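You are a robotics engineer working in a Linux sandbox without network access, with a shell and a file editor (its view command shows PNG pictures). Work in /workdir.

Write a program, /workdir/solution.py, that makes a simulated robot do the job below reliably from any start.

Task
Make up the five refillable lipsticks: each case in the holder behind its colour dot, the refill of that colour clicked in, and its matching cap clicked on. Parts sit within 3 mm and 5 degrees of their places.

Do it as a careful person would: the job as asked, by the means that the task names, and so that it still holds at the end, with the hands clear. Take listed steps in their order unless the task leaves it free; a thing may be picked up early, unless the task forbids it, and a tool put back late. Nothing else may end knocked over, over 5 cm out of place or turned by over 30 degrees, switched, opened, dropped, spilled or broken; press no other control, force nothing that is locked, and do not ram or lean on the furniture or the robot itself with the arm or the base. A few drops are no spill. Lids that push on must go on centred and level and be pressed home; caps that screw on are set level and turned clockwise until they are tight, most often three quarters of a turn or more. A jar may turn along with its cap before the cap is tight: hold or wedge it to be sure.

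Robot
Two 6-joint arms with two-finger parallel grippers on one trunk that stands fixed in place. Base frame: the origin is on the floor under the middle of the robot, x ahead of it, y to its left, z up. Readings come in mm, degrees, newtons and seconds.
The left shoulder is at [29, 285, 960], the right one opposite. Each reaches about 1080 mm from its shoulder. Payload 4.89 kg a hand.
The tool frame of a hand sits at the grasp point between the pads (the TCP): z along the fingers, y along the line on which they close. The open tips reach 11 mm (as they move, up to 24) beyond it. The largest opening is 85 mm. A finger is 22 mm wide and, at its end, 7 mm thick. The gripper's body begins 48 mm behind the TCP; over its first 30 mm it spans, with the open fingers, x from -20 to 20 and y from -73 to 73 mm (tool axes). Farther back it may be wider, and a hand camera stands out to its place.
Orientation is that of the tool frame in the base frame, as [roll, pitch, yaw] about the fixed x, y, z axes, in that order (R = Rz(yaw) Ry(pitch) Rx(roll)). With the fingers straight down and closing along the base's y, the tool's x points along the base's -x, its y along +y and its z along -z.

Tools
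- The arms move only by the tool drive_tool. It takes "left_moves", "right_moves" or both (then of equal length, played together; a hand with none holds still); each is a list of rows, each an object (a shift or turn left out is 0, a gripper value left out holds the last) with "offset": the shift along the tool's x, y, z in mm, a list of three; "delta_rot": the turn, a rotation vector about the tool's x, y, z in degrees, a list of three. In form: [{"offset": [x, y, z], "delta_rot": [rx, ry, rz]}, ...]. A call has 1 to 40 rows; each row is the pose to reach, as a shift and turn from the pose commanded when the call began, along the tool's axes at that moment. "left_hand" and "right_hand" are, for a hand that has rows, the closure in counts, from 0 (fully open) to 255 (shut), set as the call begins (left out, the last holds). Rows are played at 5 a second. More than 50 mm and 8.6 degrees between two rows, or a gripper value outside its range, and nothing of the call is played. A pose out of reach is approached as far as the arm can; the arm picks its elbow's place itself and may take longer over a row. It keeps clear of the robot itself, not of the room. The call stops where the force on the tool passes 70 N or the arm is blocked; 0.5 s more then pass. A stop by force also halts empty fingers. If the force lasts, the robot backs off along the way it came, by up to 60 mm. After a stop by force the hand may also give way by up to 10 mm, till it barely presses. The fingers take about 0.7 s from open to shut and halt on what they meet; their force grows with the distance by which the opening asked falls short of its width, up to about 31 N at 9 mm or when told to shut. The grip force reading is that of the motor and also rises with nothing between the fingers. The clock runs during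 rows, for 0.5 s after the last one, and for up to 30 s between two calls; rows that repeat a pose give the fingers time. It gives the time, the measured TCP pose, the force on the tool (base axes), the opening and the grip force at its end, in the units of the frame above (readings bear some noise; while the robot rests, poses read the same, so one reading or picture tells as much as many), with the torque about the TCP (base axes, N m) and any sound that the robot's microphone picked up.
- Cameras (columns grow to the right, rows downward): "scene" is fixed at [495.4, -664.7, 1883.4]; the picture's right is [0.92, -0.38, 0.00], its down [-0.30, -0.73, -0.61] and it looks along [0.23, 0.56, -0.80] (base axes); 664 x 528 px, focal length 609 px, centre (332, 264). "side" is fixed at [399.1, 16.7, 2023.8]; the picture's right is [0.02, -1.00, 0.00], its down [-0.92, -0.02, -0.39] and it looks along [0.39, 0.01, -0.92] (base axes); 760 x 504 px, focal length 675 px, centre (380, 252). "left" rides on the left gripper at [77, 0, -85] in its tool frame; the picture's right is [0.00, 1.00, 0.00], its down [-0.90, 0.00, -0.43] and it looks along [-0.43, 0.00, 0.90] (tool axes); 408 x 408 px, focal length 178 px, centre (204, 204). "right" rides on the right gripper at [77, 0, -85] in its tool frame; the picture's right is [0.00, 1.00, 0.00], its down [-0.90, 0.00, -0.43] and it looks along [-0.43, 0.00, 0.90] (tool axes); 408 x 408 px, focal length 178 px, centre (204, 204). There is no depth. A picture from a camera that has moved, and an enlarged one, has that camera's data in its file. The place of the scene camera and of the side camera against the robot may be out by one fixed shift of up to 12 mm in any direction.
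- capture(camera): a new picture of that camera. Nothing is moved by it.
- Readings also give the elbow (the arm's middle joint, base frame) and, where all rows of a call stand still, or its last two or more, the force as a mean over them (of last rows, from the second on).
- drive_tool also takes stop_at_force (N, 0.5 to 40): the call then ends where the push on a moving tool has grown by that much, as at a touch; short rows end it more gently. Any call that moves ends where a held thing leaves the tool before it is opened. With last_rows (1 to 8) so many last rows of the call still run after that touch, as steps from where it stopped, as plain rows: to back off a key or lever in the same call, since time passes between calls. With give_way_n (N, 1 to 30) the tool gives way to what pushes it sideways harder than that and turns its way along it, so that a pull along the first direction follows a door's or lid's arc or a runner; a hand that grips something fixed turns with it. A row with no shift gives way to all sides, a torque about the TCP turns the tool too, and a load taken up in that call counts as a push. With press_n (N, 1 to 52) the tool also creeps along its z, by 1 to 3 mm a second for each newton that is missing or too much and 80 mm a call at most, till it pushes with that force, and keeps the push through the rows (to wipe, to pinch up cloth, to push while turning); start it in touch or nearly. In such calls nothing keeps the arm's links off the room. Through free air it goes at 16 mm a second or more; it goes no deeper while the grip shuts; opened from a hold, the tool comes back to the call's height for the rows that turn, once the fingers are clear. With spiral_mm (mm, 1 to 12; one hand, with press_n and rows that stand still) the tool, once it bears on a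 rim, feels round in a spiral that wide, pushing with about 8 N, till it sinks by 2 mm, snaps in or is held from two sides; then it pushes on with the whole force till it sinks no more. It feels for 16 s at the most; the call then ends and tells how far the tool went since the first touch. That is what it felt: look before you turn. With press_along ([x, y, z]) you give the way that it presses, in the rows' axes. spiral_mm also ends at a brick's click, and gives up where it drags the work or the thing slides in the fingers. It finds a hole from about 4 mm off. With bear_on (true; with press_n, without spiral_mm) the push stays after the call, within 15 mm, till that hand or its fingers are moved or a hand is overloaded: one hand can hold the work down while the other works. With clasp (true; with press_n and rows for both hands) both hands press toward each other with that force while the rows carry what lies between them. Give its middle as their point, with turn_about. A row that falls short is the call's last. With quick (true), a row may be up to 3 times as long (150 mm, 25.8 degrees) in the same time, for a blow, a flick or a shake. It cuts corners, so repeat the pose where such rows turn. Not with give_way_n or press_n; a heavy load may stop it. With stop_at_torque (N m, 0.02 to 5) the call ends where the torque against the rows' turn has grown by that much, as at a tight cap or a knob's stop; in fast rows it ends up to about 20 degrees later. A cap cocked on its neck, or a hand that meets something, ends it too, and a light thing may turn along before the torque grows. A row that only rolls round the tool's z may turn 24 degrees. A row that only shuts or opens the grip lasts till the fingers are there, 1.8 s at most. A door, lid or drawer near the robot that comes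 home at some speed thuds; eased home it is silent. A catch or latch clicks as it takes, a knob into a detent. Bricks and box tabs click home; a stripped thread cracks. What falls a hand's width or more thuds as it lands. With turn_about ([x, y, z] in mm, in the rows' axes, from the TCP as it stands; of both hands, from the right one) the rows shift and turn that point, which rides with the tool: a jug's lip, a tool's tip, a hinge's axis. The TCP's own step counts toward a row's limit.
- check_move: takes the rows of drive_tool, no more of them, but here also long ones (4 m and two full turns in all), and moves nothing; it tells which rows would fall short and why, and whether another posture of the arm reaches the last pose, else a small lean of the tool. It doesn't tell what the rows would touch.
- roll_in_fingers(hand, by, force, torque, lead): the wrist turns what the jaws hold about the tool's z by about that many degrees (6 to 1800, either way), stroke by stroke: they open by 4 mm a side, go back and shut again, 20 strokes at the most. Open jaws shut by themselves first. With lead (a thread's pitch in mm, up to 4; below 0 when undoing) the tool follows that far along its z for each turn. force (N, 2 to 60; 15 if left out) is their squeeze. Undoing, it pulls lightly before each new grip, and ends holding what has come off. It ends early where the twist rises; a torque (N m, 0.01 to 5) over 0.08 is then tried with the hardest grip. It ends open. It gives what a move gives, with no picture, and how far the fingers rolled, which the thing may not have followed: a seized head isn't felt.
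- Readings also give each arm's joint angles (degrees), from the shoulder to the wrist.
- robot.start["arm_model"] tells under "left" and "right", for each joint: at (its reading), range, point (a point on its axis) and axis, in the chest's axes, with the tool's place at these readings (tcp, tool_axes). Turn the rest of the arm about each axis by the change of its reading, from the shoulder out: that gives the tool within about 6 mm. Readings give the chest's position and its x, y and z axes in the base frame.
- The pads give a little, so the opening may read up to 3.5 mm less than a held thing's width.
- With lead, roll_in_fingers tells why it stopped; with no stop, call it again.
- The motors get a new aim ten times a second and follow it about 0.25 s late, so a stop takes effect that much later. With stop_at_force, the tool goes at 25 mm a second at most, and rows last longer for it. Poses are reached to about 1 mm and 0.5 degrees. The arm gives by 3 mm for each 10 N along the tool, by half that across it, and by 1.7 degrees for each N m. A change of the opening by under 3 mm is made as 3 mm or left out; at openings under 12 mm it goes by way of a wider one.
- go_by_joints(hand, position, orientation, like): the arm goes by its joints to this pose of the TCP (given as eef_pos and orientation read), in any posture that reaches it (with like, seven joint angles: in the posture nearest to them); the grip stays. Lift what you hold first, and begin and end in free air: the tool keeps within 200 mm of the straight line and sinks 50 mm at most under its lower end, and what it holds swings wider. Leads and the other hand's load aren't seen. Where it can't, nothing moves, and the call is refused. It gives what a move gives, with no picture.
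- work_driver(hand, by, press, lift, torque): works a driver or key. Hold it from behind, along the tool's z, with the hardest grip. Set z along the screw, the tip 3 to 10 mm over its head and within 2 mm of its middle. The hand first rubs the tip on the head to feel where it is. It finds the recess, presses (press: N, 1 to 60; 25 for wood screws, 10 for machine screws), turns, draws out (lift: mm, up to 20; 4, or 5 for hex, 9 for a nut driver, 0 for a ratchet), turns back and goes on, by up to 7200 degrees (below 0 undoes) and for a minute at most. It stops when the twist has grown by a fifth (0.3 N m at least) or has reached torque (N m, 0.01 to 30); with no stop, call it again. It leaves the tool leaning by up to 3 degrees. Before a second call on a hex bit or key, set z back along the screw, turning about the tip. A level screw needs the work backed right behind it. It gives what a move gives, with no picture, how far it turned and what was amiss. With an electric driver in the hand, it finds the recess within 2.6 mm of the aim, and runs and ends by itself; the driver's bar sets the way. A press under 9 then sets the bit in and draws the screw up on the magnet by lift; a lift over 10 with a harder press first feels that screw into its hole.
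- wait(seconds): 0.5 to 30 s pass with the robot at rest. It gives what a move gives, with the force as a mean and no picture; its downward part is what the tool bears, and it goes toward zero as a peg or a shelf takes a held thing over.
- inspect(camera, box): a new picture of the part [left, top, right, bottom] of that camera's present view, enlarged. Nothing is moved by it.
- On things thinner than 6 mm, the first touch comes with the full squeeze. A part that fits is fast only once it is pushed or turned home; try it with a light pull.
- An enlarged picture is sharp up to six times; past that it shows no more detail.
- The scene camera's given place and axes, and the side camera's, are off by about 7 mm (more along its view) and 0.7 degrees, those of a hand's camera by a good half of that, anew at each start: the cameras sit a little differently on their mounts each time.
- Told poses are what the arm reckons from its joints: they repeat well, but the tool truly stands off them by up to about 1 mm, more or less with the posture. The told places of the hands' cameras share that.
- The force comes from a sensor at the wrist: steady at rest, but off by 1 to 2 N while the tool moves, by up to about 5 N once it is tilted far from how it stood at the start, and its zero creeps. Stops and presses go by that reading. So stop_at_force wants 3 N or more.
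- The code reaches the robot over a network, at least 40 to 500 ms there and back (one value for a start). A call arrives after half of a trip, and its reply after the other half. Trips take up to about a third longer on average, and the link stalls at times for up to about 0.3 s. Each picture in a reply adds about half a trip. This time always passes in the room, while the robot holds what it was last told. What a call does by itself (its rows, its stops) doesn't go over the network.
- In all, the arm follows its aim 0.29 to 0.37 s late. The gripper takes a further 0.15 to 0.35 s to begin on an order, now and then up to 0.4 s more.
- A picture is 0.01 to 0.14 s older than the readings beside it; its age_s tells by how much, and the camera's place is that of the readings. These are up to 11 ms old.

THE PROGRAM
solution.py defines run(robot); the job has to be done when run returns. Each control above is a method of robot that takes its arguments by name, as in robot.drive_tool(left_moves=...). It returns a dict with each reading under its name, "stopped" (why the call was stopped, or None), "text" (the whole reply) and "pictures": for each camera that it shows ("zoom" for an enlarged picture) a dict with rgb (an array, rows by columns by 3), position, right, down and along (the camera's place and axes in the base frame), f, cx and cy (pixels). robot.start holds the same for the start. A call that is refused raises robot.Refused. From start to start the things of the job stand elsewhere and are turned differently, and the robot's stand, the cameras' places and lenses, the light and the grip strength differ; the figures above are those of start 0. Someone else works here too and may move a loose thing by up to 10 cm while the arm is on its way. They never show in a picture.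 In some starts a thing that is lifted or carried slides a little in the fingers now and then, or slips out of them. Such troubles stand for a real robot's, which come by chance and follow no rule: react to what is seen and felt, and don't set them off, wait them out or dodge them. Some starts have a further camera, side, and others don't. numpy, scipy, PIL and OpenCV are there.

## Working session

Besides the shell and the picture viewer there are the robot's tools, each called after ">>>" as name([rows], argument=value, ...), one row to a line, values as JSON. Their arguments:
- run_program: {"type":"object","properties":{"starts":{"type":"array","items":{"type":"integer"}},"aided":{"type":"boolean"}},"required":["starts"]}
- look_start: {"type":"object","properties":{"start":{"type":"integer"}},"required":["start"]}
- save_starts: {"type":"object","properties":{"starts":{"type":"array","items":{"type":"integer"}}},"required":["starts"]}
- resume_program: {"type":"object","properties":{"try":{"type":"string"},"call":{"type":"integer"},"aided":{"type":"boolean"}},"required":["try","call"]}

Start 0 reads:
t: 0.0
left_eef_pos: [532.1, 174.5, 1113.2]
left_orientation: [-180.0, 0.0, 179.9]
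left_contact_force: [0.0, 0.0, 0.0]
left_moment: [0.0, 0.0, 0.0]
left_finger_gap: 85.1
left_grasp_force: 0.2
left_joint angles: [12.9, 3.2, 0.0, 91.0, 94.2, 90.0, 12.8]
left_elbow: [81.7, 408.0, 1384.0]
right_eef_pos: [385.0, -619.5, 1033.9]
right_orientation: [-179.9, 0.2, 180.0]
right_contact_force: [0.0, 0.0, 0.0]
right_moment: [0.0, 0.0, 0.0]
right_finger_gap: 85.1
right_grasp_force: 0.1
right_joint angles: [-52.2, -17.2, 0.0, 120.5, 103.5, 89.9, -52.2]
right_elbow: [-11.0, -317.0, 1365.9]
chest position: [0.1, 0.0, 960.0]
chest axes: [[1.0, -0.0002, 0.0], [0.0002, 1.0, 0.0], [0.0, 0.0, 1.0]]
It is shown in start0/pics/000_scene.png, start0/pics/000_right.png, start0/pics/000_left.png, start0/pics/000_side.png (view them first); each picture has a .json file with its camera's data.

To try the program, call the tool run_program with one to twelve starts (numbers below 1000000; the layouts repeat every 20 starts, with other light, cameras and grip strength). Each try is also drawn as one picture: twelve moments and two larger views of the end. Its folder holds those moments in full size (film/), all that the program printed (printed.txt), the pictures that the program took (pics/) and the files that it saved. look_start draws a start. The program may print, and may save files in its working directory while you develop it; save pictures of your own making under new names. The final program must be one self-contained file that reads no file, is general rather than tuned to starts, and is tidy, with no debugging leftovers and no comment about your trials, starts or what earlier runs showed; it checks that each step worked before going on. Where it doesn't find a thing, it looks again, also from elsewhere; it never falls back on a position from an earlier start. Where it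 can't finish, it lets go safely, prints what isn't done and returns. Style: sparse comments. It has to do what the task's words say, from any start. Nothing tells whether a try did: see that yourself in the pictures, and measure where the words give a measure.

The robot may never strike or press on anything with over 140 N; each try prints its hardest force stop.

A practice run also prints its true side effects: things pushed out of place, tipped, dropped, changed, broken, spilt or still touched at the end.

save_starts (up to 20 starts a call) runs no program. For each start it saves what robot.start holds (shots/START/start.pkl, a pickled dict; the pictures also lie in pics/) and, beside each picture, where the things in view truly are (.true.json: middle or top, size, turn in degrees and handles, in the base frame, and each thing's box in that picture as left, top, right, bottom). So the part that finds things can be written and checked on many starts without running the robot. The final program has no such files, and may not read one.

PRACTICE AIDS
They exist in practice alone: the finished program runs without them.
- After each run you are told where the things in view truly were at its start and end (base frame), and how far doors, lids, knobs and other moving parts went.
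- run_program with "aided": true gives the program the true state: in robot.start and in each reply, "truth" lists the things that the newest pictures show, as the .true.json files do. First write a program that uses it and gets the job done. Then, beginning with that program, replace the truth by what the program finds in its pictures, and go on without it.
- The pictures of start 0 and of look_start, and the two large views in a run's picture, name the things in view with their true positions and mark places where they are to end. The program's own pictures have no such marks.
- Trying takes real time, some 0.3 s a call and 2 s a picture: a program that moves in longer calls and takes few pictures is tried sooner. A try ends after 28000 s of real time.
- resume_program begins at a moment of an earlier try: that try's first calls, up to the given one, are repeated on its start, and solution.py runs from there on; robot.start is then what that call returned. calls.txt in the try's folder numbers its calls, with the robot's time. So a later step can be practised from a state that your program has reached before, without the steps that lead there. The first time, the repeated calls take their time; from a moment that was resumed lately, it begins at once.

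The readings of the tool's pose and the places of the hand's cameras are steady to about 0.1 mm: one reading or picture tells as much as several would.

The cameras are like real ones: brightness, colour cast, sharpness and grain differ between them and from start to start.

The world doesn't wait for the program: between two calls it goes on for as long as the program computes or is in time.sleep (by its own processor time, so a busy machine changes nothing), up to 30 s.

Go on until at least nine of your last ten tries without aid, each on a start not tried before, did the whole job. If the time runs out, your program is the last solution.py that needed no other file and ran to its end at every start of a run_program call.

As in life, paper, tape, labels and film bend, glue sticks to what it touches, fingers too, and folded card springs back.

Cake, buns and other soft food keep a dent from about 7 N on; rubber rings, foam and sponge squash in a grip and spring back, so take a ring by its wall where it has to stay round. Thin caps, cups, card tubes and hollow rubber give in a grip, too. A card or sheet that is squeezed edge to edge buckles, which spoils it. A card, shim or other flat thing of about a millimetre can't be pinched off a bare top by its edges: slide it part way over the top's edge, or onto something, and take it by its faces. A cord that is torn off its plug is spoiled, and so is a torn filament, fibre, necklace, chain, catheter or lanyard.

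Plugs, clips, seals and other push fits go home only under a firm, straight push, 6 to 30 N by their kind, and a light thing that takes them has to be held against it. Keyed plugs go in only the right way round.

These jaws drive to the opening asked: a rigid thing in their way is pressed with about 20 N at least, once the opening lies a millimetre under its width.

```bash
cd /workdir; ls -laR . | head -50; cat start0/pics/*.json; nproc; free -g; python3 -V; pip list 2>/dev/null | head -50
```

```text
.:
total 16
drwxr-xr-x  4 agent agent 4096 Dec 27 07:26 .
drwxr-xr-x 22 root  root  4096 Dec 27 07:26 ..
drwxr-xr-x  2 agent agent 4096 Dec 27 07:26 pics
drwxr-xr-x  3 agent agent 4096 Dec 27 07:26 start0

./pics:
total 8
drwxr-xr-x 2 agent agent 4096 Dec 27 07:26 .
drwxr-xr-x 4 agent agent 4096 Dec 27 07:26 ..

./start0:
total 12
drwxr-xr-x 3 agent agent 4096 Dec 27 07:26 .
drwxr-xr-x 4 agent agent 4096 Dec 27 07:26 ..
drwxr-xr-x 2 agent agent 4096 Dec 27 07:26 pics

./start0/pics:
total 1628
drwxr-xr-x 2 agent agent   4096 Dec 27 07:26 .
drwxr-xr-x 3 agent agent   4096 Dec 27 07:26 ..
-rw-r--r-- 1 agent agent    194 Jan  1  1970 000_left.json
-rw-r--r-- 1 agent agent 222927 Jan  1  1970 000_left.png
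-rw-r--r-- 1 agent agent    194 Jan  1  1970 000_right.json
-rw-r--r-- 1 agent agent 207748 Jan  1  1970 000_right.png
-rw-r--r-- 1 agent agent    194 Jan  1  1970 000_scene.json
-rw-r--r-- 1 agent agent 570784 Jan  1  1970 000_scene.png
-rw-r--r-- 1 agent agent    195 Jan  1  1970 000_side.json
-rw-r--r-- 1 agent agent 631964 Jan  1  1970 000_side.png
{"position": [454.7, 174.3, 1198.5], "right": [0.0023, 1.0, 0.0006], "down": [0.9028, -0.0023, 0.4302], "along": [0.4302, -0.0004, -0.9028], "f": 178.0, "cx": 204.0, "cy": 204.0, "age_s": 0.084}{"position": [307.2, -618.6, 1117.7], "right": [0.0007, 1.0, -0.0019], "down": [0.9015, 0.0001, 0.4327], "along": [0.4327, -0.002, -0.9015], "f": 178.0, "cx": 204.0, "cy": 204.0, "age_s": 0.098}{"position": [495.4, -664.7, 1883.4], "right": [0.9236, -0.3833, 0.0], "down": [-0.305, -0.735, -0.6056], "along": [0.2321, 0.5593, -0.7958], "f": 609.4, "cx": 332.0, "cy": 264.0, "age_s": 0.08}{"position": [399.1, 16.7, 2023.8], "right": [0.0248, -0.9997, 0.0], "down": [-0.9219, -0.0229, -0.3868], "along": [0.3867, 0.0096, -0.9222], "f": 675.0, "cx": 380.0, "cy": 252.0, "age_s": 0.096}2
               total        used        free      shared  buff/cache   available
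Mem:               3           0           3           0           0           3
Swap:              0           0           0
Python 3.13.15
```

View /workdir/start0/pics/000_scene.png

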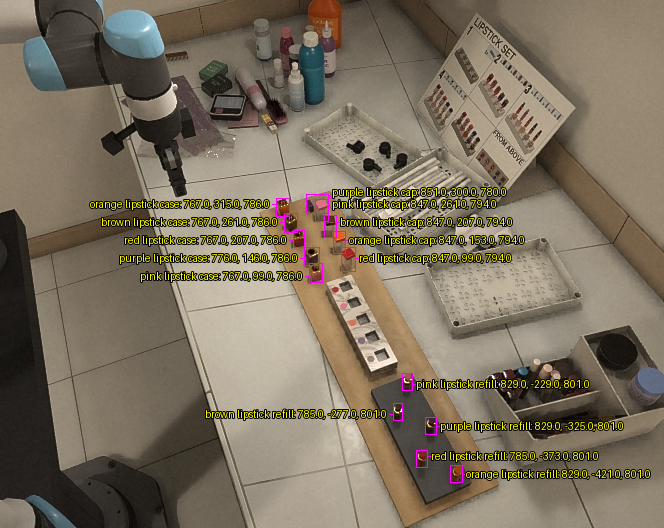

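View /workdir/start0/pics/000_right.png

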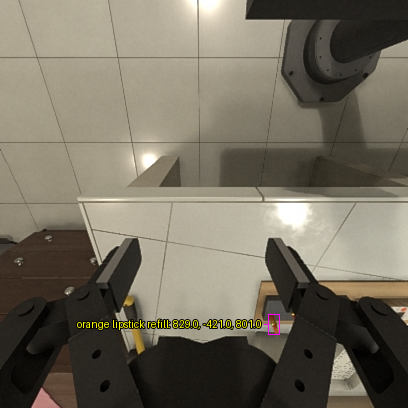

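View /workdir/start0/pics/000_left.png

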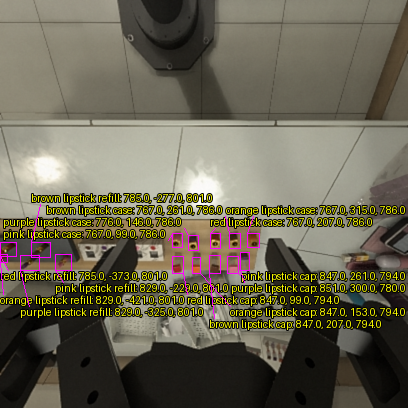

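View /workdir/start0/pics/000_side.png

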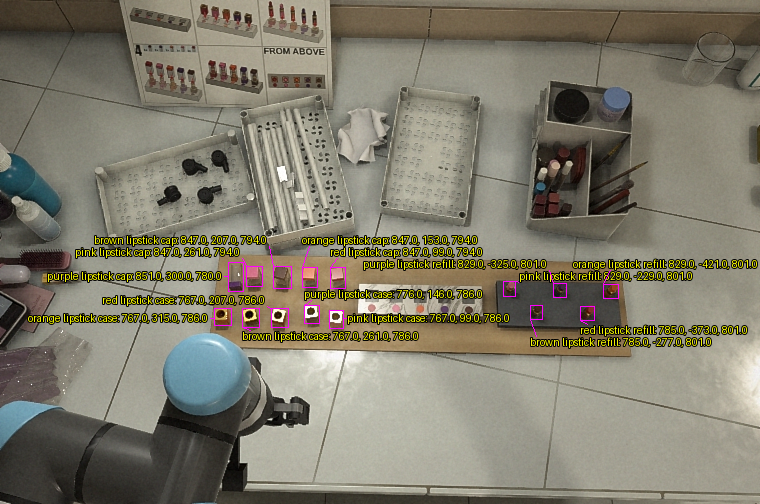

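>>> save_starts(starts=[0,1,2,3,4,5,6,7,8,9,10,11,12,13,14,15,16,17,18,19])

```text
shots/0: start.pkl, pics/000_scene.true.json, pics/000_right.true.json, pics/000_left.true.json, pics/000_side.true.json
shots/1: start.pkl, pics/000_scene.true.json, pics/000_right.true.json, pics/000_left.true.json, pics/000_side.true.json
shots/2: start.pkl, pics/000_scene.true.json, pics/000_right.true.json, pics/000_left.true.json, pics/000_side.true.json
shots/3: start.pkl, pics/000_scene.true.json, pics/000_right.true.json, pics/000_left.true.json, pics/000_side.true.json
shots/4: start.pkl, pics/000_scene.true.json, pics/000_right.true.json, pics/000_left.true.json, pics/000_side.true.json
shots/5: start.pkl, pics/000_scene.true.json, pics/000_right.true.json, pics/000_left.true.json, pics/000_side.true.json
shots/6: start.pkl, pics/000_scene.true.json, pics/000_right.true.json, pics/000_left.true.json, pics/000_side.true.json
shots/7: start.pkl, pics/000_scene.true.json, pics/000_right.true.json, pics/000_left.true.json, pics/000_side.true.json
shots/8: start.pkl, pics/000_scene.true.json, pics/000_right.true.json, pics/000_left.true.json, pics/000_side.true.json
shots/9: start.pkl, pics/000_scene.true.json, pics/000_right.true.json, pics/000_left.true.json, pics/000_side.true.json
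shots/10: start.pkl, pics/000_scene.true.json, pics/000_right.true.json, pics/000_left.true.json, pics/000_side.true.json
shots/11: start.pkl, pics/000_scene.true.json, pics/000_right.true.json, pics/000_left.true.json, pics/000_side.true.json
shots/12: start.pkl, pics/000_scene.true.json, pics/000_right.true.json, pics/000_left.true.json, pics/000_side.true.json
shots/13: start.pkl, pics/000_scene.true.json, pics/000_right.true.json, pics/000_left.true.json, pics/000_side.true.json
shots/14: start.pkl, pics/000_scene.true.json, pics/000_right.true.json, pics/000_left.true.json, pics/000_side.true.json
shots/15: start.pkl, pics/000_scene.true.json, pics/000_right.true.json, pics/000_left.true.json, pics/000_side.true.json
shots/16: start.pkl, pics/000_scene.true.json, pics/000_right.true.json, pics/000_left.true.json, pics/000_side.true.json
shots/17: start.pkl, pics/000_scene.true.json, pics/000_right.true.json, pics/000_left.true.json, pics/000_side.true.json
shots/18: start.pkl, pics/000_scene.true.json, pics/000_right.true.json, pics/000_left.true.json, pics/000_side.true.json
shots/19: start.pkl, pics/000_scene.true.json, pics/000_right.true.json, pics/000_left.true.json, pics/000_side.true.json
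```

```bash
cd /workdir; ls shots/0 shots/0/pics; cat shots/0/pics/000_side.true.json; python3 -c "
import pickle
d=pickle.load(open('shots/0/start.pkl','rb'))
for k,v in d.items():
    if k=='pictures':
        for c,p in v.items(): print(c,{a:(b if a!='rgb' else b.shape) for a,b in p.items()})
    else: print(k,repr(v))
import numpy,scipy,cv2,PIL
print(numpy.__version__,scipy.__version__,cv2.__version__,PIL.__version__)
"
```

```text
shots/0:
pics
start.pkl

shots/0/pics:
000_left.json
000_left.png
000_left.true.json
000_right.json
000_right.png
000_right.true.json
000_scene.json
000_scene.png
000_scene.true.json
000_side.json
000_side.png
000_side.true.json
{"time_s": 0.0, "things": [{"name": "red lipstick case", "centre": [767.0, 207.0, 786.0], "size": [23.0, 23.0, 34.0], "yaw": -102.0, "tilt": 0, "foot_top_z": [769.0, 803.0], "box": [271, 308, 288, 327]}, {"name": "pink lipstick case", "centre": [767.0, 99.0, 786.0], "size": [23.0, 23.0, 34.0], "yaw": -95.0, "tilt": 0, "foot_top_z": [769.0, 803.0], "box": [329, 310, 343, 328]}, {"name": "orange lipstick case", "centre": [767.0, 315.0, 786.0], "size": [23.0, 23.0, 34.0], "yaw": -88.0, "tilt": 0, "foot_top_z": [769.0, 803.0], "box": [214, 308, 231, 325]}, {"name": "purple lipstick case", "centre": [776.0, 146.0, 786.0], "size": [23.0, 23.0, 34.0], "yaw": 11.0, "tilt": 0, "foot_top_z": [769.0, 803.0], "box": [304, 305, 319, 323]}, {"name": "brown lipstick case", "centre": [767.0, 261.0, 786.0], "size": [23.0, 23.0, 34.0], "yaw": -74.0, "tilt": 0, "foot_top_z": [769.0, 803.0], "box": [242, 308, 259, 327]}, {"name": "red lipstick refill", "centre": [785.0, -373.0, 801.0], "size": [16.0, 16.0, 65.0], "yaw": -90.0, "tilt": 0, "foot_top_z": [769.0, 834.0], "box": [580, 306, 594, 320]}, {"name": "pink lipstick refill", "centre":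 [829.0, -229.0, 801.0], "size": [16.0, 16.0, 65.0], "yaw": -90.0, "tilt": 0, "foot_top_z": [769.0, 834.0], "box": [503, 281, 515, 296]}, {"name": "orange lipstick refill", "centre": [829.0, -421.0, 801.0], "size": [16.0, 16.0, 65.0], "yaw": -90.0, "tilt": 0, "foot_top_z": [769.0, 834.0], "box": [603, 284, 618, 298]}, {"name": "purple lipstick refill", "centre": [829.0, -325.0, 801.0], "size": [16.0, 16.0, 65.0], "yaw": -90.0, "tilt": 0, "foot_top_z": [769.0, 834.0], "box": [553, 283, 566, 297]}, {"name": "brown lipstick refill", "centre": [785.0, -277.0, 801.0], "size": [16.0, 16.0, 65.0], "yaw": -90.0, "tilt": 0, "foot_top_z": [769.0, 834.0], "box": [530, 305, 542, 319]}, {"name": "red lipstick cap", "centre": [847.0, 99.0, 794.0], "size": [23.0, 23.0, 51.0], "yaw": -80.0, "tilt": 0, "foot_top_z": [769.0, 820.0], "box": [330, 267, 345, 288]}, {"name": "pink lipstick cap", "centre": [847.0, 261.0, 794.0], "size": [23.0, 23.0, 51.0], "yaw": -86.0, "tilt": 0, "foot_top_z": [769.0, 820.0], "box": [246, 266, 262, 286]}, {"name": "orange lipstick cap", "centre": [847.0, 153.0, 794.0], "size": [23.0, 23.0, 51.0], "yaw": -92.0, "tilt": 0, "foot_top_z": [769.0, 820.0], "box": [302, 267, 317, 287]}, {"name": "purple lipstick cap", "centre": [851.0, 300.0, 780.0], "size": [23.0, 23.0, 51.0], "yaw": -138.0, "tilt": 90, "foot_top_z": [769.0, 792.0], "box": [228, 262, 243, 291]}, {"name": "brown lipstick cap", "centre": [847.0, 207.0, 794.0], "size": [23.0, 23.0, 51.0], "yaw": -104.0, "tilt": 0, "foot_top_z": [769.0, 820.0], "box": [273, 266, 291, 288]}]}stopped None
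text 't: 0.0\nleft_eef_pos: [532.1, 174.5, 1113.2]\nleft_orientation: [-180.0, 0.0, 179.9]\nleft_contact_force: [0.0, 0.0, 0.0]\nleft_moment: [0.0, 0.0, 0.0]\nleft_finger_gap: 85.1\nleft_grasp_force: 0.2\nleft_joint angles: [12.9, 3.2, 0.0, 91.0, 94.2, 90.0, 12.8]\nleft_elbow: [81.7, 408.0, 1384.0]\nright_eef_pos: [385.0, -619.5, 1033.9]\nright_orientation: [-179.9, 0.2, 180.0]\nright_contact_force: [0.0, 0.0, 0.0]\nright_moment: [0.0, 0.0, 0.0]\nright_finger_gap: 85.1\nright_grasp_force: 0.1\nright_joint angles: [-52.2, -17.2, 0.0, 120.5, 103.5, 89.9, -52.2]\nright_elbow: [-11.0, -317.0, 1365.9]\nchest position: [0.1, 0.0, 960.0]\nchest axes: [[1.0, -0.0002, 0.0], [0.0002, 1.0, 0.0], [0.0, 0.0, 1.0]]'
t 0.0
left_eef_pos [532.1, 174.5, 1113.2]
left_orientation [-180.0, 0.0, 179.9]
left_contact_force [0.0, 0.0, 0.0]
left_moment [0.0, 0.0, 0.0]
left_finger_gap 85.1
left_grasp_force 0.2
left_joint angles [12.9, 3.2, 0.0, 91.0, 94.2, 90.0, 12.8]
left_elbow [81.7, 408.0, 1384.0]
right_eef_pos [385.0, -619.5, 1033.9]
right_orientation [-179.9, 0.2, 180.0]
right_contact_force [0.0, 0.0, 0.0]
right_moment [0.0, 0.0, 0.0]
right_finger_gap 85.1
right_grasp_force 0.1
right_joint angles [-52.2, -17.2, 0.0, 120.5, 103.5, 89.9, -52.2]
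right_elbow [-11.0, -317.0, 1365.9]
chest position [0.1, 0.0, 960.0]
chest axes [[1.0, -0.0002, 0.0], [0.0002, 1.0, 0.0], [0.0, 0.0, 1.0]]
scene {'position': array([ 495.4, -664.7, 1883.4]), 'right': array([ 0.9236, -0.3833,  0.    ]), 'down': array([-0.305 , -0.735 , -0.6056]), 'along': array([ 0.2321,  0.5593, -0.7958]), 'f': 609.4, 'cx': 332.0, 'cy': 264.0, 'age_s': 0.08, 'rgb': (528, 664, 3)}
right {'position': array([ 307.2, -618.6, 1117.7]), 'right': array([ 7.0e-04,  1.0e+00, -1.9e-03]), 'down': array([9.015e-01, 1.000e-04, 4.327e-01]), 'along': array([ 0.4327, -0.002 , -0.9015]), 'f': 178.0, 'cx': 204.0, 'cy': 204.0, 'age_s': 0.098, 'rgb': (408, 408, 3)}
left {'position': array([ 454.7,  174.3, 1198.5]), 'right': array([2.3e-03, 1.0e+00, 6.0e-04]), 'down': array([ 0.9028, -0.0023,  0.4302]), 'along': array([ 4.302e-01, -4.000e-04, -9.028e-01]), 'f': 178.0, 'cx': 204.0, 'cy': 204.0, 'age_s': 0.084, 'rgb': (408, 408, 3)}
side {'position': array([ 399.1,   16.7, 2023.8]), 'right': array([ 0.0248, -0.9997,  0.    ]), 'down': array([-0.9219, -0.0229, -0.3868]), 'along': array([ 0.3867,  0.0096, -0.9222]), 'f': 675.0, 'cx': 380.0, 'cy': 252.0, 'age_s': 0.096, 'rgb': (504, 760, 3)}
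arm_model {'left': {'at': [12.91, 3.21, 0.0, 91.02, 94.25, 90.05, 12.84], 'range': [[-170.0, 170.0], [-95.0, 112.0], [0.0, 0.0], [2.0, 164.0], [-66.0, 273.0], [-170.0, 170.0], [-175.0, 175.0]], 'point': [[60.0, 420.0, 0.0], [29.2, 285.5, 0.0], [29.2, 285.5, 0.0], [81.7, 407.8, 424.3], [462.7, 320.5, 395.4], [434.3, 196.7, 395.4], [531.9, 174.4, 295.5]], 'axis': [[0.0, 0.0, -1.0], [0.2234, 0.9747, 0.0], [0.0, 0.0, 0.0], [0.2234, 0.9747, 0.0], [-0.2234, -0.9747, 0.0], [0.9747, -0.2234, 0.0003], [-0.0005, -0.0008, 1.0]], 'slides': [False, False, False, False, False, False, False], 'tcp': [531.9, 174.6, 153.4], 'tool_axes': [[-1.0, 0.0013, -0.0005], [0.0013, 1.0, 0.0008], [0.0005, 0.0008, -1.0]]}, 'right': {'at': [-52.17, -17.16, 0.0, 120.5, 103.53, 89.93, -52.16], 'range': [[-170.0, 170.0], [-95.0, 112.0], [0.0, 0.0], [2.0, 164.0], [-66.0, 273.0], [-170.0, 170.0], [-175.0, 175.0]], 'point': [[60.0, -420.0, 0.0], [169.0, -335.4, 0.0], [169.0, -335.4, 0.0], [-11.4, -316.6, 406.1], [222.6, -617.9, 315.6], [322.9, -540.0, 315.6], [384.5, -619.2, 216.0]], 'axis': [[0.0, 0.0, 1.0], [0.7898, 0.6134, 0.0], [0.0, 0.0, 0.0], [0.7898, 0.6134, 0.0], [-0.7898, -0.6134, 0.0], [-0.6134, 0.7898, -0.0034], [0.003, -0.0019, -1.0]], 'slides': [False, False, False, False, False, False, False], 'tcp': [384.9, -619.4, 73.9], 'tool_axes': [[-1.0, 0.0001, -0.003], [0.0001, 1.0, -0.0019], [0.003, -0.0019, -1.0]]}}
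2.3.5 1.16.1 4.12.0 12.3.0
```

```bash
cd /workdir; cat > /tmp/summ.py <<'E'
import pickle,json,glob,sys
for s in range(20):
    d=pickle.load(open(f'shots/{s}/start.pkl','rb'))
    th={}
    for f in glob.glob(f'shots/{s}/pics/*.true.json'):
        for t in json.load(open(f))['things']: th[t['name']]=t
    print('==',s,d['left_eef_pos'],d['right_eef_pos'],d['chest position'],list(d['pictures']),d['pictures']['scene']['position'],d['pictures']['scene']['f'], d['pictures']['left']['f'])
    for k in ('case','refill','cap'):
        print('  ',k,' | '.join(f"{n.split()[0]} {[int(c) for c in t['centre']]} y{t['yaw']:.0f}{' T%d'%t['tilt'] if t['tilt'] else ''}" for n,t in sorted(th.items()) if n.endswith(k)), {tuple(t['size']) for n,t in th.items() if n.endswith(k)})
    print('  other',[n for n in th if not n.endswith(('case','refill','cap'))])
E
python3 /tmp/summ.py
```

```text
== 0 [532.1, 174.5, 1113.2] [385.0, -619.5, 1033.9] [0.1, 0.0, 960.0] ['scene', 'right', 'left', 'side'] [ 495.4 -664.7 1883.4] 609.4 178.0
   case brown [767, 261, 786] y-74 | orange [767, 315, 786] y-88 | pink [767, 99, 786] y-95 | purple [776, 146, 786] y11 | red [767, 207, 786] y-102 {(23.0, 23.0, 34.0)}
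   refill brown [785, -277, 801] y-90 | orange [829, -421, 801] y-90 | pink [829, -229, 801] y-90 | purple [829, -325, 801] y-90 | red [785, -373, 801] y-90 {(16.0, 16.0, 65.0)}
   cap brown [847, 207, 794] y-104 | orange [847, 153, 794] y-92 | pink [847, 261, 794] y-86 | purple [851, 300, 780] y-138 T90 | red [847, 99, 794] y-80 {(23.0, 23.0, 51.0)}
  other []
== 1 [547.2, 376.1, 1017.2] [599.8, -231.6, 1077.1] [0.0, -0.1, 959.9] ['scene', 'right', 'left', 'side'] [ 518.7  890.4 1589.7] 514.9 178.0
   case brown [717, 361, 786] y-74 | orange [717, 415, 786] y-88 | pink [717, 199, 786] y-95 | purple [717, 253, 786] y-81 | red [717, 307, 786] y-102 {(23.0, 23.0, 34.0)}
   refill brown [735, -177, 801] y-90 | orange [779, -321, 801] y-90 | pink [779, -129, 801] y-90 | purple [779, -225, 801] y-90 | red [735, -273, 801] y-90 {(16.0, 16.0, 65.0)}
   cap brown [797, 307, 794] y-104 | orange [797, 253, 794] y-92 | pink [797, 361, 794] y-86 | purple [797, 415, 794] y-98 | red [797, 199, 794] y-80 {(23.0, 23.0, 51.0)}
  other ['eye pencil']
== 2 [569.0, 275.6, 1035.2] [413.1, -595.6, 1027.3] [-0.2, -0.0, 960.0] ['scene', 'right', 'left', 'side'] [ 237.3 -894.9 2032.7] 725.3 178.0
   case brown [780, 300, 786] y92 | orange [767, 365, 786] y-88 | pink [767, 149, 786] y-95 | purple [767, 203, 786] y-81 | red [767, 257, 786] y-102 {(23.0, 23.0, 34.0)}
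   refill brown [785, -227, 801] y-90 | orange [829, -371, 801] y-90 | pink [829, -179, 801] y-90 | purple [829, -275, 801] y-90 | red [785, -323, 801] y-90 {(16.0, 16.0, 65.0)}
   cap brown [847, 257, 794] y-104 | orange [847, 203, 794] y-92 | pink [847, 311, 794] y-86 | purple [847, 365, 794] y-98 | red [847, 149, 794] y-80 {(23.0, 23.0, 51.0)}
  other ['lipstick holder']
== 3 [665.7, 330.3, 1064.4] [659.6, -360.5, 1018.5] [0.1, -0.1, 960.0] ['scene', 'right', 'left', 'side'] [1275.3  831.2 1485.2] 500.2 178.0
   case brown [767, 261, 786] y-74 | orange [767, 315, 786] y-88 | pink [764, 86, 786] y6 | purple [753, 168, 786] y86 | red [767, 207, 786] y-102 {(23.0, 23.0, 34.0)}
   refill brown [785, -277, 801] y-90 | orange [829, -421, 801] y-90 | pink [829, -229, 801] y-90 | purple [829, -325, 801] y-90 | red [785, -373, 801] y-90 {(16.0, 16.0, 65.0)}
   cap brown [847, 207, 794] y-104 | orange [847, 153, 794] y-92 | pink [847, 261, 794] y-86 | purple [833, 320, 780] y150 T90 | red [847, 99, 794] y-80 {(23.0, 23.0, 51.0)}
  other ['eye pencil']
== 4 [561.3, 222.7, 1031.6] [507.6, -238.0, 1019.5] [0.0, -0.1, 960.1] ['scene', 'right', 'left', 'side'] [ 631.8  981.1 1957.1] 725.3 178.0
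   case brown [817, 261, 786] y-74 | orange [817, 315, 786] y-88 | pink [817, 99, 786] y-95 | purple [817, 153, 786] y-81 | red [817, 207, 786] y-102 {(23.0, 23.0, 34.0)}
   refill brown [835, -277, 801] y-90 | orange [879, -421, 801] y-90 | pink [879, -229, 801] y-90 | purple [879, -325, 801] y-90 | red [835, -373, 801] y-90 {(16.0, 16.0, 65.0)}
   cap brown [897, 207, 794] y-104 | orange [897, 153, 794] y-92 | pink [897, 261, 794] y-86 | purple [897, 315, 794] y-98 | red [897, 99, 794] y-80 {(23.0, 23.0, 51.0)}
  other ['lipstick kit board']
== 5 [672.8, 270.8, 1073.0] [536.9, -265.1, 1021.7] [0.0, -0.1, 960.1] ['scene', 'right', 'left', 'side'] [ 568.5 -714.9 1607.6] 584.7 178.0
   case brown [817, 261, 786] y-74 | orange [817, 315, 786] y-88 | pink [817, 99, 786] y-95 | purple [817, 153, 786] y-81 | red [814, 220, 786] y-1 {(23.0, 23.0, 34.0)}
   refill brown [835, -277, 801] y-90 | orange [879, -421, 801] y-90 | pink [879, -229, 801] y-90 | purple [879, -325, 801] y-90 | red [835, -373, 801] y-90 {(16.0, 16.0, 65.0)}
   cap brown [897, 207, 794] y-104 | orange [897, 153, 794] y-92 | pink [897, 261, 794] y-86 | purple [897, 315, 794] y-98 | red [897, 99, 794] y-80 {(23.0, 23.0, 51.0)}
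  other ['lipstick kit board']
== 6 [701.0, 388.6, 1037.9] [555.7, -74.9, 1057.7] [0.1, 0.1, 960.1] ['scene', 'right', 'left', 'side'] [ 796.2  848.9 1742.4] 574.8 178.0
   case brown [767, 411, 786] y-74 | orange [767, 465, 786] y-88 | pink [767, 249, 786] y-95 | purple [767, 303, 786] y-81 | red [767, 357, 786] y-102 {(23.0, 23.0, 34.0)}
   refill brown [785, -127, 801] y-90 | orange [829, -271, 801] y-90 | pink [829, -79, 801] y-90 | purple [829, -175, 801] y-90 | red [785, -223, 801] y-90 {(16.0, 16.0, 65.0)}
   cap brown [847, 357, 794] y-104 | orange [847, 303, 794] y-92 | pink [847, 411, 794] y-86 | purple [828, 452, 780] y-168 T90 | red [847, 249, 794] y-80 {(23.0, 23.0, 51.0)}
  other ['side hook']
== 7 [696.0, 309.9, 1054.4] [395.7, -600.4, 1059.8] [0.1, -0.0, 959.8] ['scene', 'right', 'left', 'side'] [ 810.3  954.9 1588.9] 527.9 178.0
   case brown [817, 311, 786] y-74 | orange [817, 365, 786] y-88 | pink [817, 149, 786] y-95 | purple [803, 190, 786] y-32 | red [817, 257, 786] y-102 {(23.0, 23.0, 34.0)}
   refill brown [835, -227, 801] y-90 | orange [879, -371, 801] y-90 | pink [879, -179, 801] y-90 | purple [879, -275, 801] y-90 | red [835, -323, 801] y-90 {(16.0, 16.0, 65.0)}
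   cap brown [891, 262, 780] y-170 T90 | orange [897, 203, 794] y-92 | pink [897, 311, 794] y-86 | purple [883, 354, 780] y-147 T90 | red [897, 149, 794] y-80 {(23.0, 23.0, 51.0)}
  other ['side hook']
== 8 [642.0, 305.5, 1048.9] [523.0, -202.0, 1055.0] [-0.2, -0.2, 959.9] ['scene', 'right', 'left', 'side'] [ 595.5 -783.5 1555.1] 590.5 178.0
   case brown [717, 261, 786] y-74 | orange [717, 315, 786] y-88 | pink [717, 99, 786] y-95 | purple [717, 153, 786] y-81 | red [717, 207, 786] y-102 {(23.0, 23.0, 34.0)}
   refill brown [735, -277, 801] y-90 | orange [779, -421, 801] y-90 | pink [779, -229, 801] y-90 | purple [779, -325, 801] y-90 | red [735, -373, 801] y-90 {(16.0, 16.0, 65.0)}
   cap brown [777, 221, 780] y-169 T90 | orange [797, 153, 794] y-92 | pink [797, 261, 794] y-86 | purple [797, 315, 794] y-98 | red [797, 99, 794] y-80 {(23.0, 23.0, 51.0)}
  other ['lipstick kit board']
== 9 [535.5, 166.5, 1045.4] [507.1, -237.9, 1088.6] [0.0, -0.0, 960.0] ['scene', 'right', 'left', 'side'] [ 567.3 -944.5 1912.3] 725.3 178.0
   case brown [817, 261, 786] y-74 | orange [817, 315, 786] y-88 | pink [817, 99, 786] y-95 | purple [817, 153, 786] y-81 | red [808, 208, 786] y-48 {(23.0, 23.0, 34.0)}
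   refill brown [835, -277, 801] y-90 | orange [879, -421, 801] y-90 | pink [879, -229, 801] y-90 | purple [879, -325, 801] y-90 | red [835, -373, 801] y-90 {(16.0, 16.0, 65.0)}
   cap brown [897, 207, 794] y-104 | orange [897, 153, 794] y-92 | pink [888, 254, 780] y-140 T90 | purple [902, 326, 780] y106 T90 | red [897, 99, 794] y-80 {(23.0, 23.0, 51.0)}
  other []
== 10 [675.6, 176.4, 1012.8] [554.9, -276.3, 1091.6] [0.1, -0.0, 959.9] ['scene', 'right', 'left', 'side'] [ 603.7 -634.8 1731.9] 523.7 178.0
   case brown [817, 211, 786] y-74 | orange [817, 265, 786] y-88 | pink [817, 49, 786] y-95 | purple [817, 103, 786] y-81 | red [837, 151, 786] y12 {(23.0, 23.0, 34.0)}
   refill brown [835, -327, 801] y-90 | orange [879, -471, 801] y-90 | pink [879, -279, 801] y-90 | purple [879, -375, 801] y-90 | red [835, -423, 801] y-90 {(16.0, 16.0, 65.0)}
   cap brown [897, 157, 794] y-104 | orange [912, 106, 780] y-162 T90 | pink [902, 224, 780] y-168 T90 | purple [897, 265, 794] y-98 | red [897, 49, 794] y-80 {(23.0, 23.0, 51.0)}
  other ['side hook']
== 11 [604.6, 166.5, 1076.5] [546.7, -235.3, 1118.8] [-0.0, 0.1, 960.1] ['scene', 'right', 'left', 'side'] [ 578.2 -898.3 1447.3] 641.9 178.0
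   case brown [717, 211, 786] y-74 | orange [717, 265, 786] y-88 | pink [717, 49, 786] y-95 | purple [717, 103, 786] y-81 | red [725, 161, 786] y8 {(23.0, 23.0, 34.0)}
   refill brown [735, -327, 801] y-90 | orange [779, -471, 801] y-90 | pink [779, -279, 801] y-90 | purple [779, -375, 801] y-90 | red [735, -423, 801] y-90 {(16.0, 16.0, 65.0)}
   cap brown [797, 157, 794] y-104 | orange [816, 93, 780] y-154 T90 | pink [797, 211, 794] y-86 | purple [797, 265, 794] y-98 | red [797, 49, 794] y-80 {(23.0, 23.0, 51.0)}
  other ['side hook']
== 12 [529.6, 303.6, 1018.0] [538.2, -156.7, 1118.1] [-0.0, 0.2, 959.9] ['scene', 'right', 'left', 'side'] [ 437.1  947.8 1980.3] 717.7 178.0
   case brown [667, 311, 786] y-74 | orange [679, 383, 786] y-62 | pink [661, 161, 786] y114 | purple [667, 203, 786] y-81 | red [667, 257, 786] y-102 {(23.0, 23.0, 34.0)}
   refill brown [685, -227, 801] y-90 | orange [729, -371, 801] y-90 | pink [729, -179, 801] y-90 | purple [729, -275, 801] y-90 | red [685, -323, 801] y-90 {(16.0, 16.0, 65.0)}
   cap brown [747, 257, 794] y-104 | orange [745, 216, 780] y-132 T90 | pink [747, 311, 794] y-86 | purple [747, 365, 794] y-98 | red [747, 149, 794] y-80 {(23.0, 23.0, 51.0)}
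  other ['lipstick kit board']
== 13 [494.7, 263.8, 1109.2] [650.0, -164.0, 1037.3] [-0.0, -0.0, 960.0] ['scene', 'right', 'left', 'side'] [ 506.4  941.1 1511.7] 542.9 178.0
   case brown [717, 361, 786] y-74 | orange [717, 415, 786] y-88 | pink [717, 199, 786] y-95 | purple [717, 253, 786] y-81 | red [717, 307, 786] y-102 {(23.0, 23.0, 34.0)}
   refill brown [735, -177, 801] y-90 | orange [779, -321, 801] y-90 | pink [779, -129, 801] y-90 | purple [779, -225, 801] y-90 | red [735, -273, 801] y-90 {(16.0, 16.0, 65.0)}
   cap brown [797, 307, 794] y-104 | orange [781, 255, 780] y-144 T90 | pink [797, 361, 794] y-86 | purple [797, 415, 794] y-98 | red [782, 200, 780] y-168 T90 {(23.0, 23.0, 51.0)}
  other ['lipstick kit board']
== 14 [567.3, 205.9, 1051.6] [634.9, -334.1, 1020.7] [0.0, 0.2, 959.9] ['scene', 'right', 'left', 'side'] [ 573.5  582.3 1718.9] 501.0 178.0
   case brown [817, 211, 786] y-74 | orange [817, 265, 786] y-88 | pink [817, 49, 786] y-95 | purple [817, 103, 786] y-81 | red [817, 157, 786] y-102 {(23.0, 23.0, 34.0)}
   refill brown [835, -327, 801] y-90 | orange [879, -471, 801] y-90 | pink [879, -279, 801] y-90 | purple [879, -375, 801] y-90 | red [835, -423, 801] y-90 {(16.0, 16.0, 65.0)}
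   cap brown [897, 157, 794] y-104 | orange [897, 103, 794] y-92 | pink [894, 220, 780] y-169 T90 | purple [897, 265, 794] y-98 | red [897, 49, 794] y-80 {(23.0, 23.0, 51.0)}
  other ['lipstick kit board']
== 15 [588.4, 329.0, 1052.4] [505.5, -242.3, 1080.7] [-0.1, -0.1, 959.8] ['scene', 'right', 'left', 'side'] [ 520.4  567.5 1807.2] 498.4 178.0
   case brown [767, 311, 786] y-74 | orange [767, 365, 786] y-88 | pink [767, 149, 786] y-95 | purple [767, 203, 786] y-81 | red [767, 257, 786] y-102 {(23.0, 23.0, 34.0)}
   refill brown [785, -227, 801] y-90 | orange [829, -371, 801] y-90 | pink [829, -179, 801] y-90 | purple [829, -275, 801] y-90 | red [785, -323, 801] y-90 {(16.0, 16.0, 65.0)}
   cap brown [847, 257, 794] y-104 | orange [831, 202, 780] y-145 T90 | pink [847, 311, 794] y-86 | purple [831, 349, 780] y-138 T90 | red [831, 151, 780] y-169 T90 {(23.0, 23.0, 51.0)}
  other []
== 16 [501.1, 251.1, 1110.0] [560.1, -206.7, 1100.5] [-0.1, 0.1, 959.9] ['scene', 'right', 'left', 'side'] [ 511.1 -684.3 2105.3] 683.4 178.0
   case brown [817, 261, 786] y-74 | orange [817, 315, 786] y-88 | pink [817, 99, 786] y-95 | purple [817, 153, 786] y-81 | red [817, 207, 786] y-102 {(23.0, 23.0, 34.0)}
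   refill brown [835, -277, 801] y-90 | orange [879, -421, 801] y-90 | pink [879, -229, 801] y-90 | purple [879, -325, 801] y-90 | red [835, -373, 801] y-90 {(16.0, 16.0, 65.0)}
   cap brown [897, 207, 794] y-104 | orange [897, 153, 794] y-92 | pink [897, 261, 794] y-86 | purple [880, 301, 780] y-135 T90 | red [897, 99, 794] y-80 {(23.0, 23.0, 51.0)}
  other []
== 17 [532.5, 305.4, 1054.9] [547.9, -118.1, 1087.7] [0.0, 0.1, 959.9] ['scene', 'right', 'left', 'side'] [ 728.5  901.7 1690.9] 542.8 178.0
   case brown [817, 411, 786] y-74 | orange [817, 465, 786] y-88 | pink [817, 249, 786] y-95 | purple [831, 306, 786] y104 | red [817, 357, 786] y-102 {(23.0, 23.0, 34.0)}
   refill brown [835, -127, 801] y-90 | orange [879, -271, 801] y-90 | pink [879, -79, 801] y-90 | purple [879, -175, 801] y-90 | red [835, -223, 801] y-90 {(16.0, 16.0, 65.0)}
   cap brown [901, 369, 780] y-149 T90 | orange [897, 303, 794] y-92 | pink [897, 411, 794] y-86 | purple [897, 465, 794] y-98 | red [897, 249, 794] y-80 {(23.0, 23.0, 51.0)}
  other []
== 18 [631.3, 374.6, 1039.2] [541.1, -145.1, 1085.8] [0.1, -0.3, 960.1] ['scene', 'right', 'left', 'side'] [ 583.1 -570.1 1680. ] 542.1 178.0
   case brown [717, 361, 786] y-74 | orange [717, 415, 786] y-88 | pink [717, 199, 786] y-95 | purple [717, 253, 786] y-81 | red [717, 307, 786] y-102 {(23.0, 23.0, 34.0)}
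   refill brown [735, -177, 801] y-90 | orange [779, -321, 801] y-90 | pink [779, -129, 801] y-90 | purple [779, -225, 801] y-90 | red [735, -273, 801] y-90 {(16.0, 16.0, 65.0)}
   cap brown [809, 293, 780] y-159 T90 | orange [797, 253, 794] y-92 | pink [797, 361, 794] y-86 | purple [797, 415, 794] y-98 | red [797, 199, 794] y-80 {(23.0, 23.0, 51.0)}
  other ['side hook']
== 19 [636.8, 454.9, 1117.0] [552.1, -96.5, 1054.4] [-0.0, 0.0, 959.8] ['scene', 'right', 'left', 'side'] [ 532.2 -424.1 1761.7] 509.7 178.0
   case brown [658, 409, 786] y125 | orange [667, 465, 786] y-88 | pink [664, 260, 786] y103 | purple [667, 303, 786] y-81 | red [667, 357, 786] y-102 {(23.0, 23.0, 34.0)}
   refill brown [685, -127, 801] y-90 | orange [729, -271, 801] y-90 | pink [729, -79, 801] y-90 | purple [729, -175, 801] y-90 | red [685, -223, 801] y-90 {(16.0, 16.0, 65.0)}
   cap brown [747, 357, 794] y-104 | orange [747, 303, 794] y-92 | pink [737, 403, 780] y-156 T90 | purple [728, 481, 780] y67 T90 | red [747, 249, 794] y-80 {(23.0, 23.0, 51.0)}
  other ['lipstick kit board']
```

```bash
cd /workdir; mkdir -p v; python3 -c "
from PIL import Image
for k in range(0,20,4):
    W=Image.new('RGB',(1520,1008))
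    for i in range(4):
        im=Image.open(f'shots/{k+i}/pics/000_side.png'); W.paste(im,((i%2)*760,(i//2)*504))
    W.save(f'v/side{k}.png')
    W=Image.new('RGB',(1400,1100))
    for i in range(4):
        im=Image.open(f'shots/{k+i}/pics/000_scene.png'); W.paste(im,((i%2)*700,(i//2)*550))
    W.save(f'v/scene{k}.png')
"
```

```text
(no output)
```

View /workdir/v/side0.png

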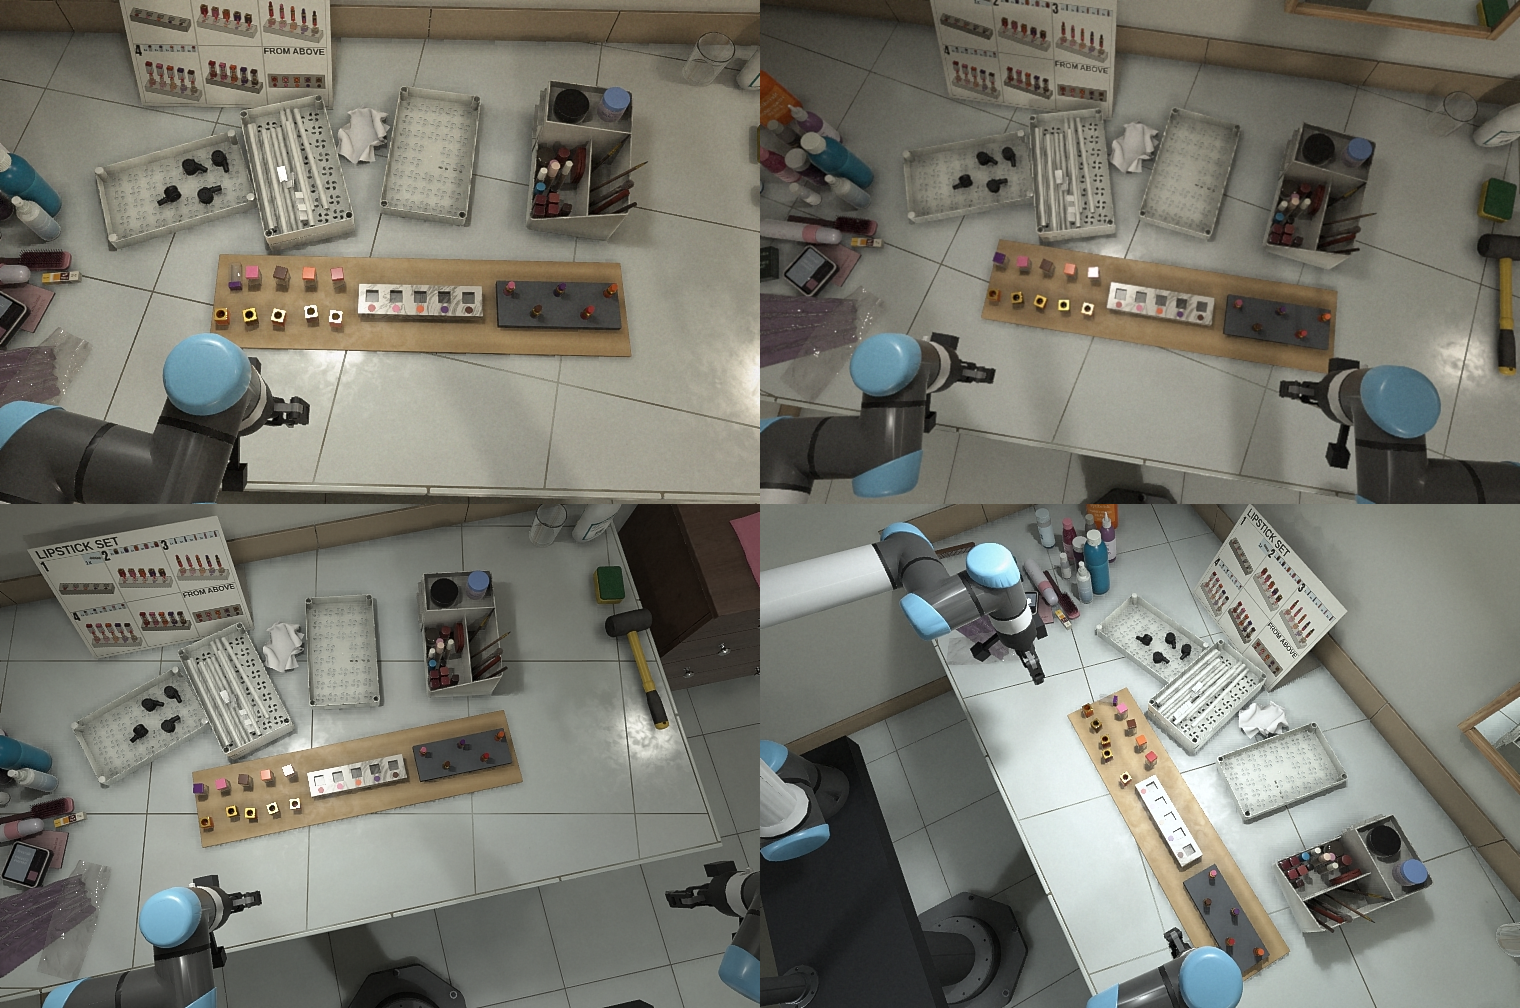

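View /workdir/v/scene0.png

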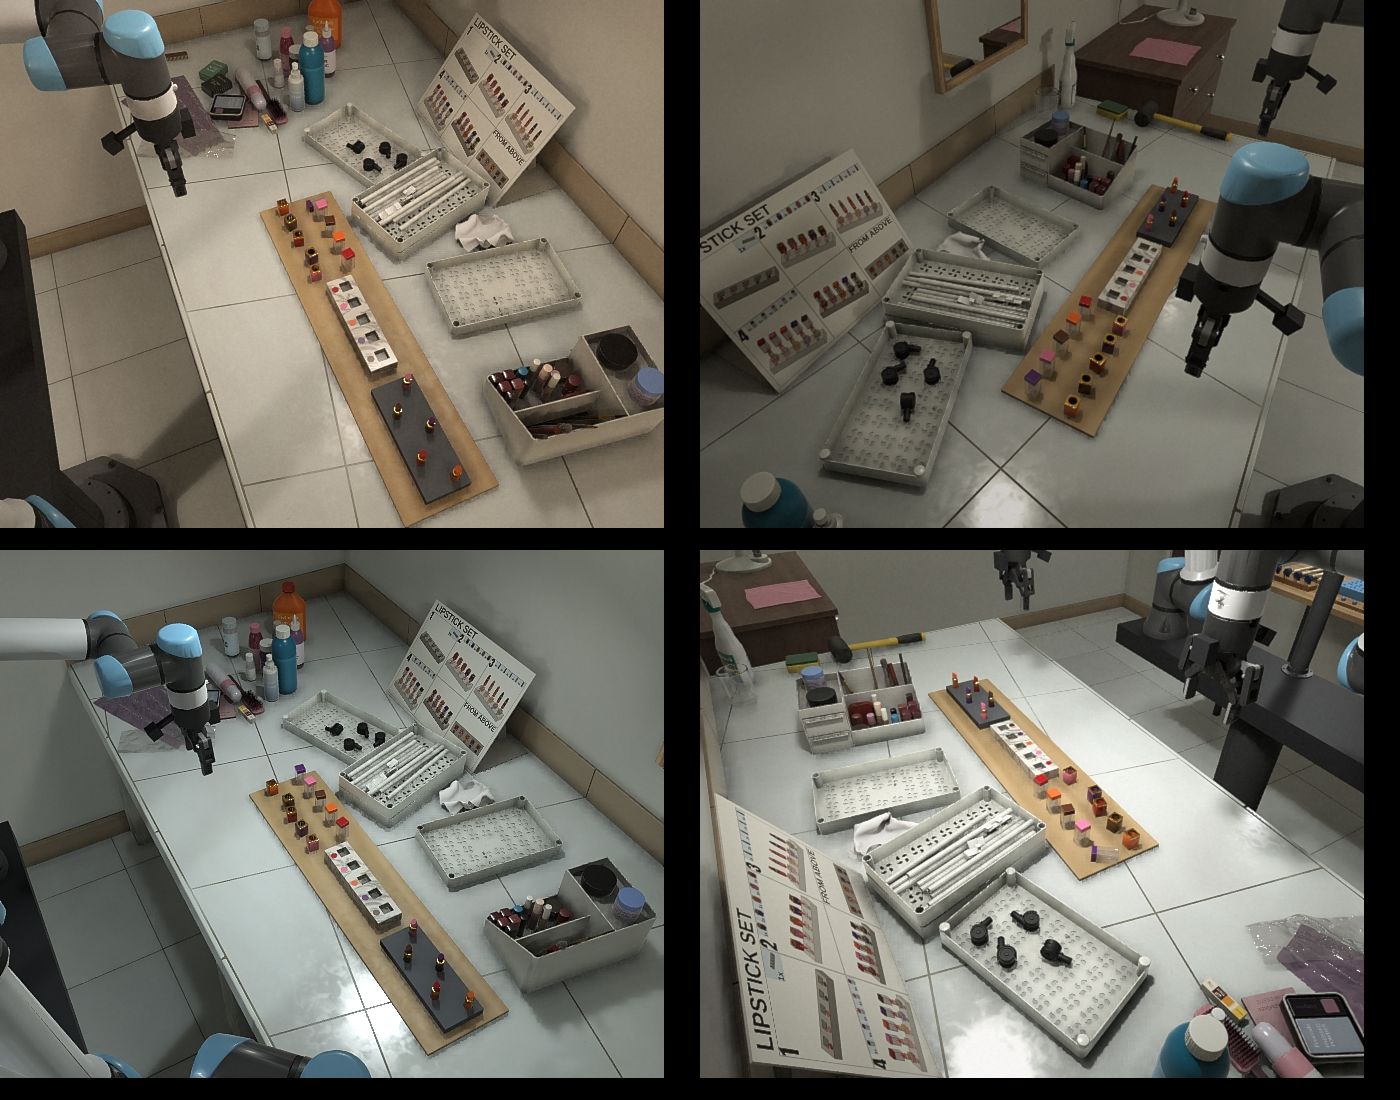

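```bash
cd /workdir; cat > /tmp/summ2.py <<'E'
import pickle,json,glob,sys
for s in range(20):
    th={}
    for f in glob.glob(f'shots/{s}/pics/*.true.json'):
        for t in json.load(open(f))['things']: th[t['name']]=t
    for n,t in th.items():
        if not n.endswith(('case','refill','cap')): print(s,t)
E
python3 /tmp/summ2.py
```

```text
1 {'name': 'eye pencil', 'centre': [919.0, -318.0, 835.0], 'size': [8.0, 8.0, 155.0], 'yaw': -89.0, 'tilt': 24, 'foot_top_z': [763.0, 908.0]}
2 {'name': 'lipstick holder', 'centre': [806.0, -10.0, 782.0], 'size': [236.0, 60.0, 27.0], 'yaw': -90.0, 'tilt': 0, 'foot_top_z': [769.0, 796.0], 'box': [34, 246, 140, 271]}
3 {'name': 'eye pencil', 'centre': [969.0, -418.0, 835.0], 'size': [8.0, 8.0, 155.0], 'yaw': -89.0, 'tilt': 24, 'foot_top_z': [763.0, 908.0]}
4 {'name': 'lipstick kit board', 'centre': [857.0, -60.0, 773.0], 'size': [800.0, 190.0, 27.0], 'yaw': -90.0, 'tilt': 0, 'foot_top_z': [760.0, 787.0], 'box': [0, 246, 251, 300]}
5 {'name': 'lipstick kit board', 'centre': [857.0, -60.0, 773.0], 'size': [800.0, 190.0, 27.0], 'yaw': -90.0, 'tilt': 0, 'foot_top_z': [760.0, 787.0], 'box': [0, 196, 235, 258]}
6 {'name': 'side hook', 'centre': [974.0, 325.0, 815.0], 'size': [17.0, 16.0, 32.0], 'yaw': 108.0, 'tilt': 91, 'foot_top_z': [803.0, 826.0], 'box': [170, 273, 179, 288]}
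7 {'name': 'side hook', 'centre': [1024.0, 225.0, 815.0], 'size': [17.0, 16.0, 32.0], 'yaw': 108.0, 'tilt': 91, 'foot_top_z': [803.0, 826.0], 'box': [165, 282, 173, 297]}
8 {'name': 'lipstick kit board', 'centre': [757.0, -60.0, 773.0], 'size': [800.0, 190.0, 27.0], 'yaw': -90.0, 'tilt': 0, 'foot_top_z': [760.0, 787.0], 'box': [0, 167, 219, 240]}
10 {'name': 'side hook', 'centre': [1024.0, 125.0, 815.0], 'size': [17.0, 16.0, 32.0], 'yaw': 108.0, 'tilt': 91, 'foot_top_z': [803.0, 826.0], 'box': [178, 300, 187, 314]}
11 {'name': 'side hook', 'centre': [924.0, 125.0, 815.0], 'size': [17.0, 16.0, 32.0], 'yaw': 108.0, 'tilt': 91, 'foot_top_z': [803.0, 826.0], 'box': [183, 274, 191, 287]}
12 {'name': 'lipstick kit board', 'centre': [707.0, -10.0, 773.0], 'size': [800.0, 190.0, 27.0], 'yaw': -90.0, 'tilt': 0, 'foot_top_z': [760.0, 787.0], 'box': [0, 201, 245, 270]}
13 {'name': 'lipstick kit board', 'centre': [757.0, 40.0, 773.0], 'size': [800.0, 190.0, 27.0], 'yaw': -90.0, 'tilt': 0, 'foot_top_z': [760.0, 787.0], 'box': [0, 215, 268, 270]}
14 {'name': 'lipstick kit board', 'centre': [857.0, -110.0, 773.0], 'size': [800.0, 190.0, 27.0], 'yaw': -90.0, 'tilt': 0, 'foot_top_z': [760.0, 787.0], 'box': [0, 236, 238, 290]}
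18 {'name': 'side hook', 'centre': [924.0, 275.0, 815.0], 'size': [17.0, 16.0, 32.0], 'yaw': 108.0, 'tilt': 91, 'foot_top_z': [803.0, 826.0], 'box': [158, 280, 168, 295]}
19 {'name': 'lipstick kit board', 'centre': [707.0, 90.0, 773.0], 'size': [800.0, 190.0, 27.0], 'yaw': -90.0, 'tilt': 0, 'foot_top_z': [760.0, 787.0], 'box': [0, 144, 219, 217]}
```

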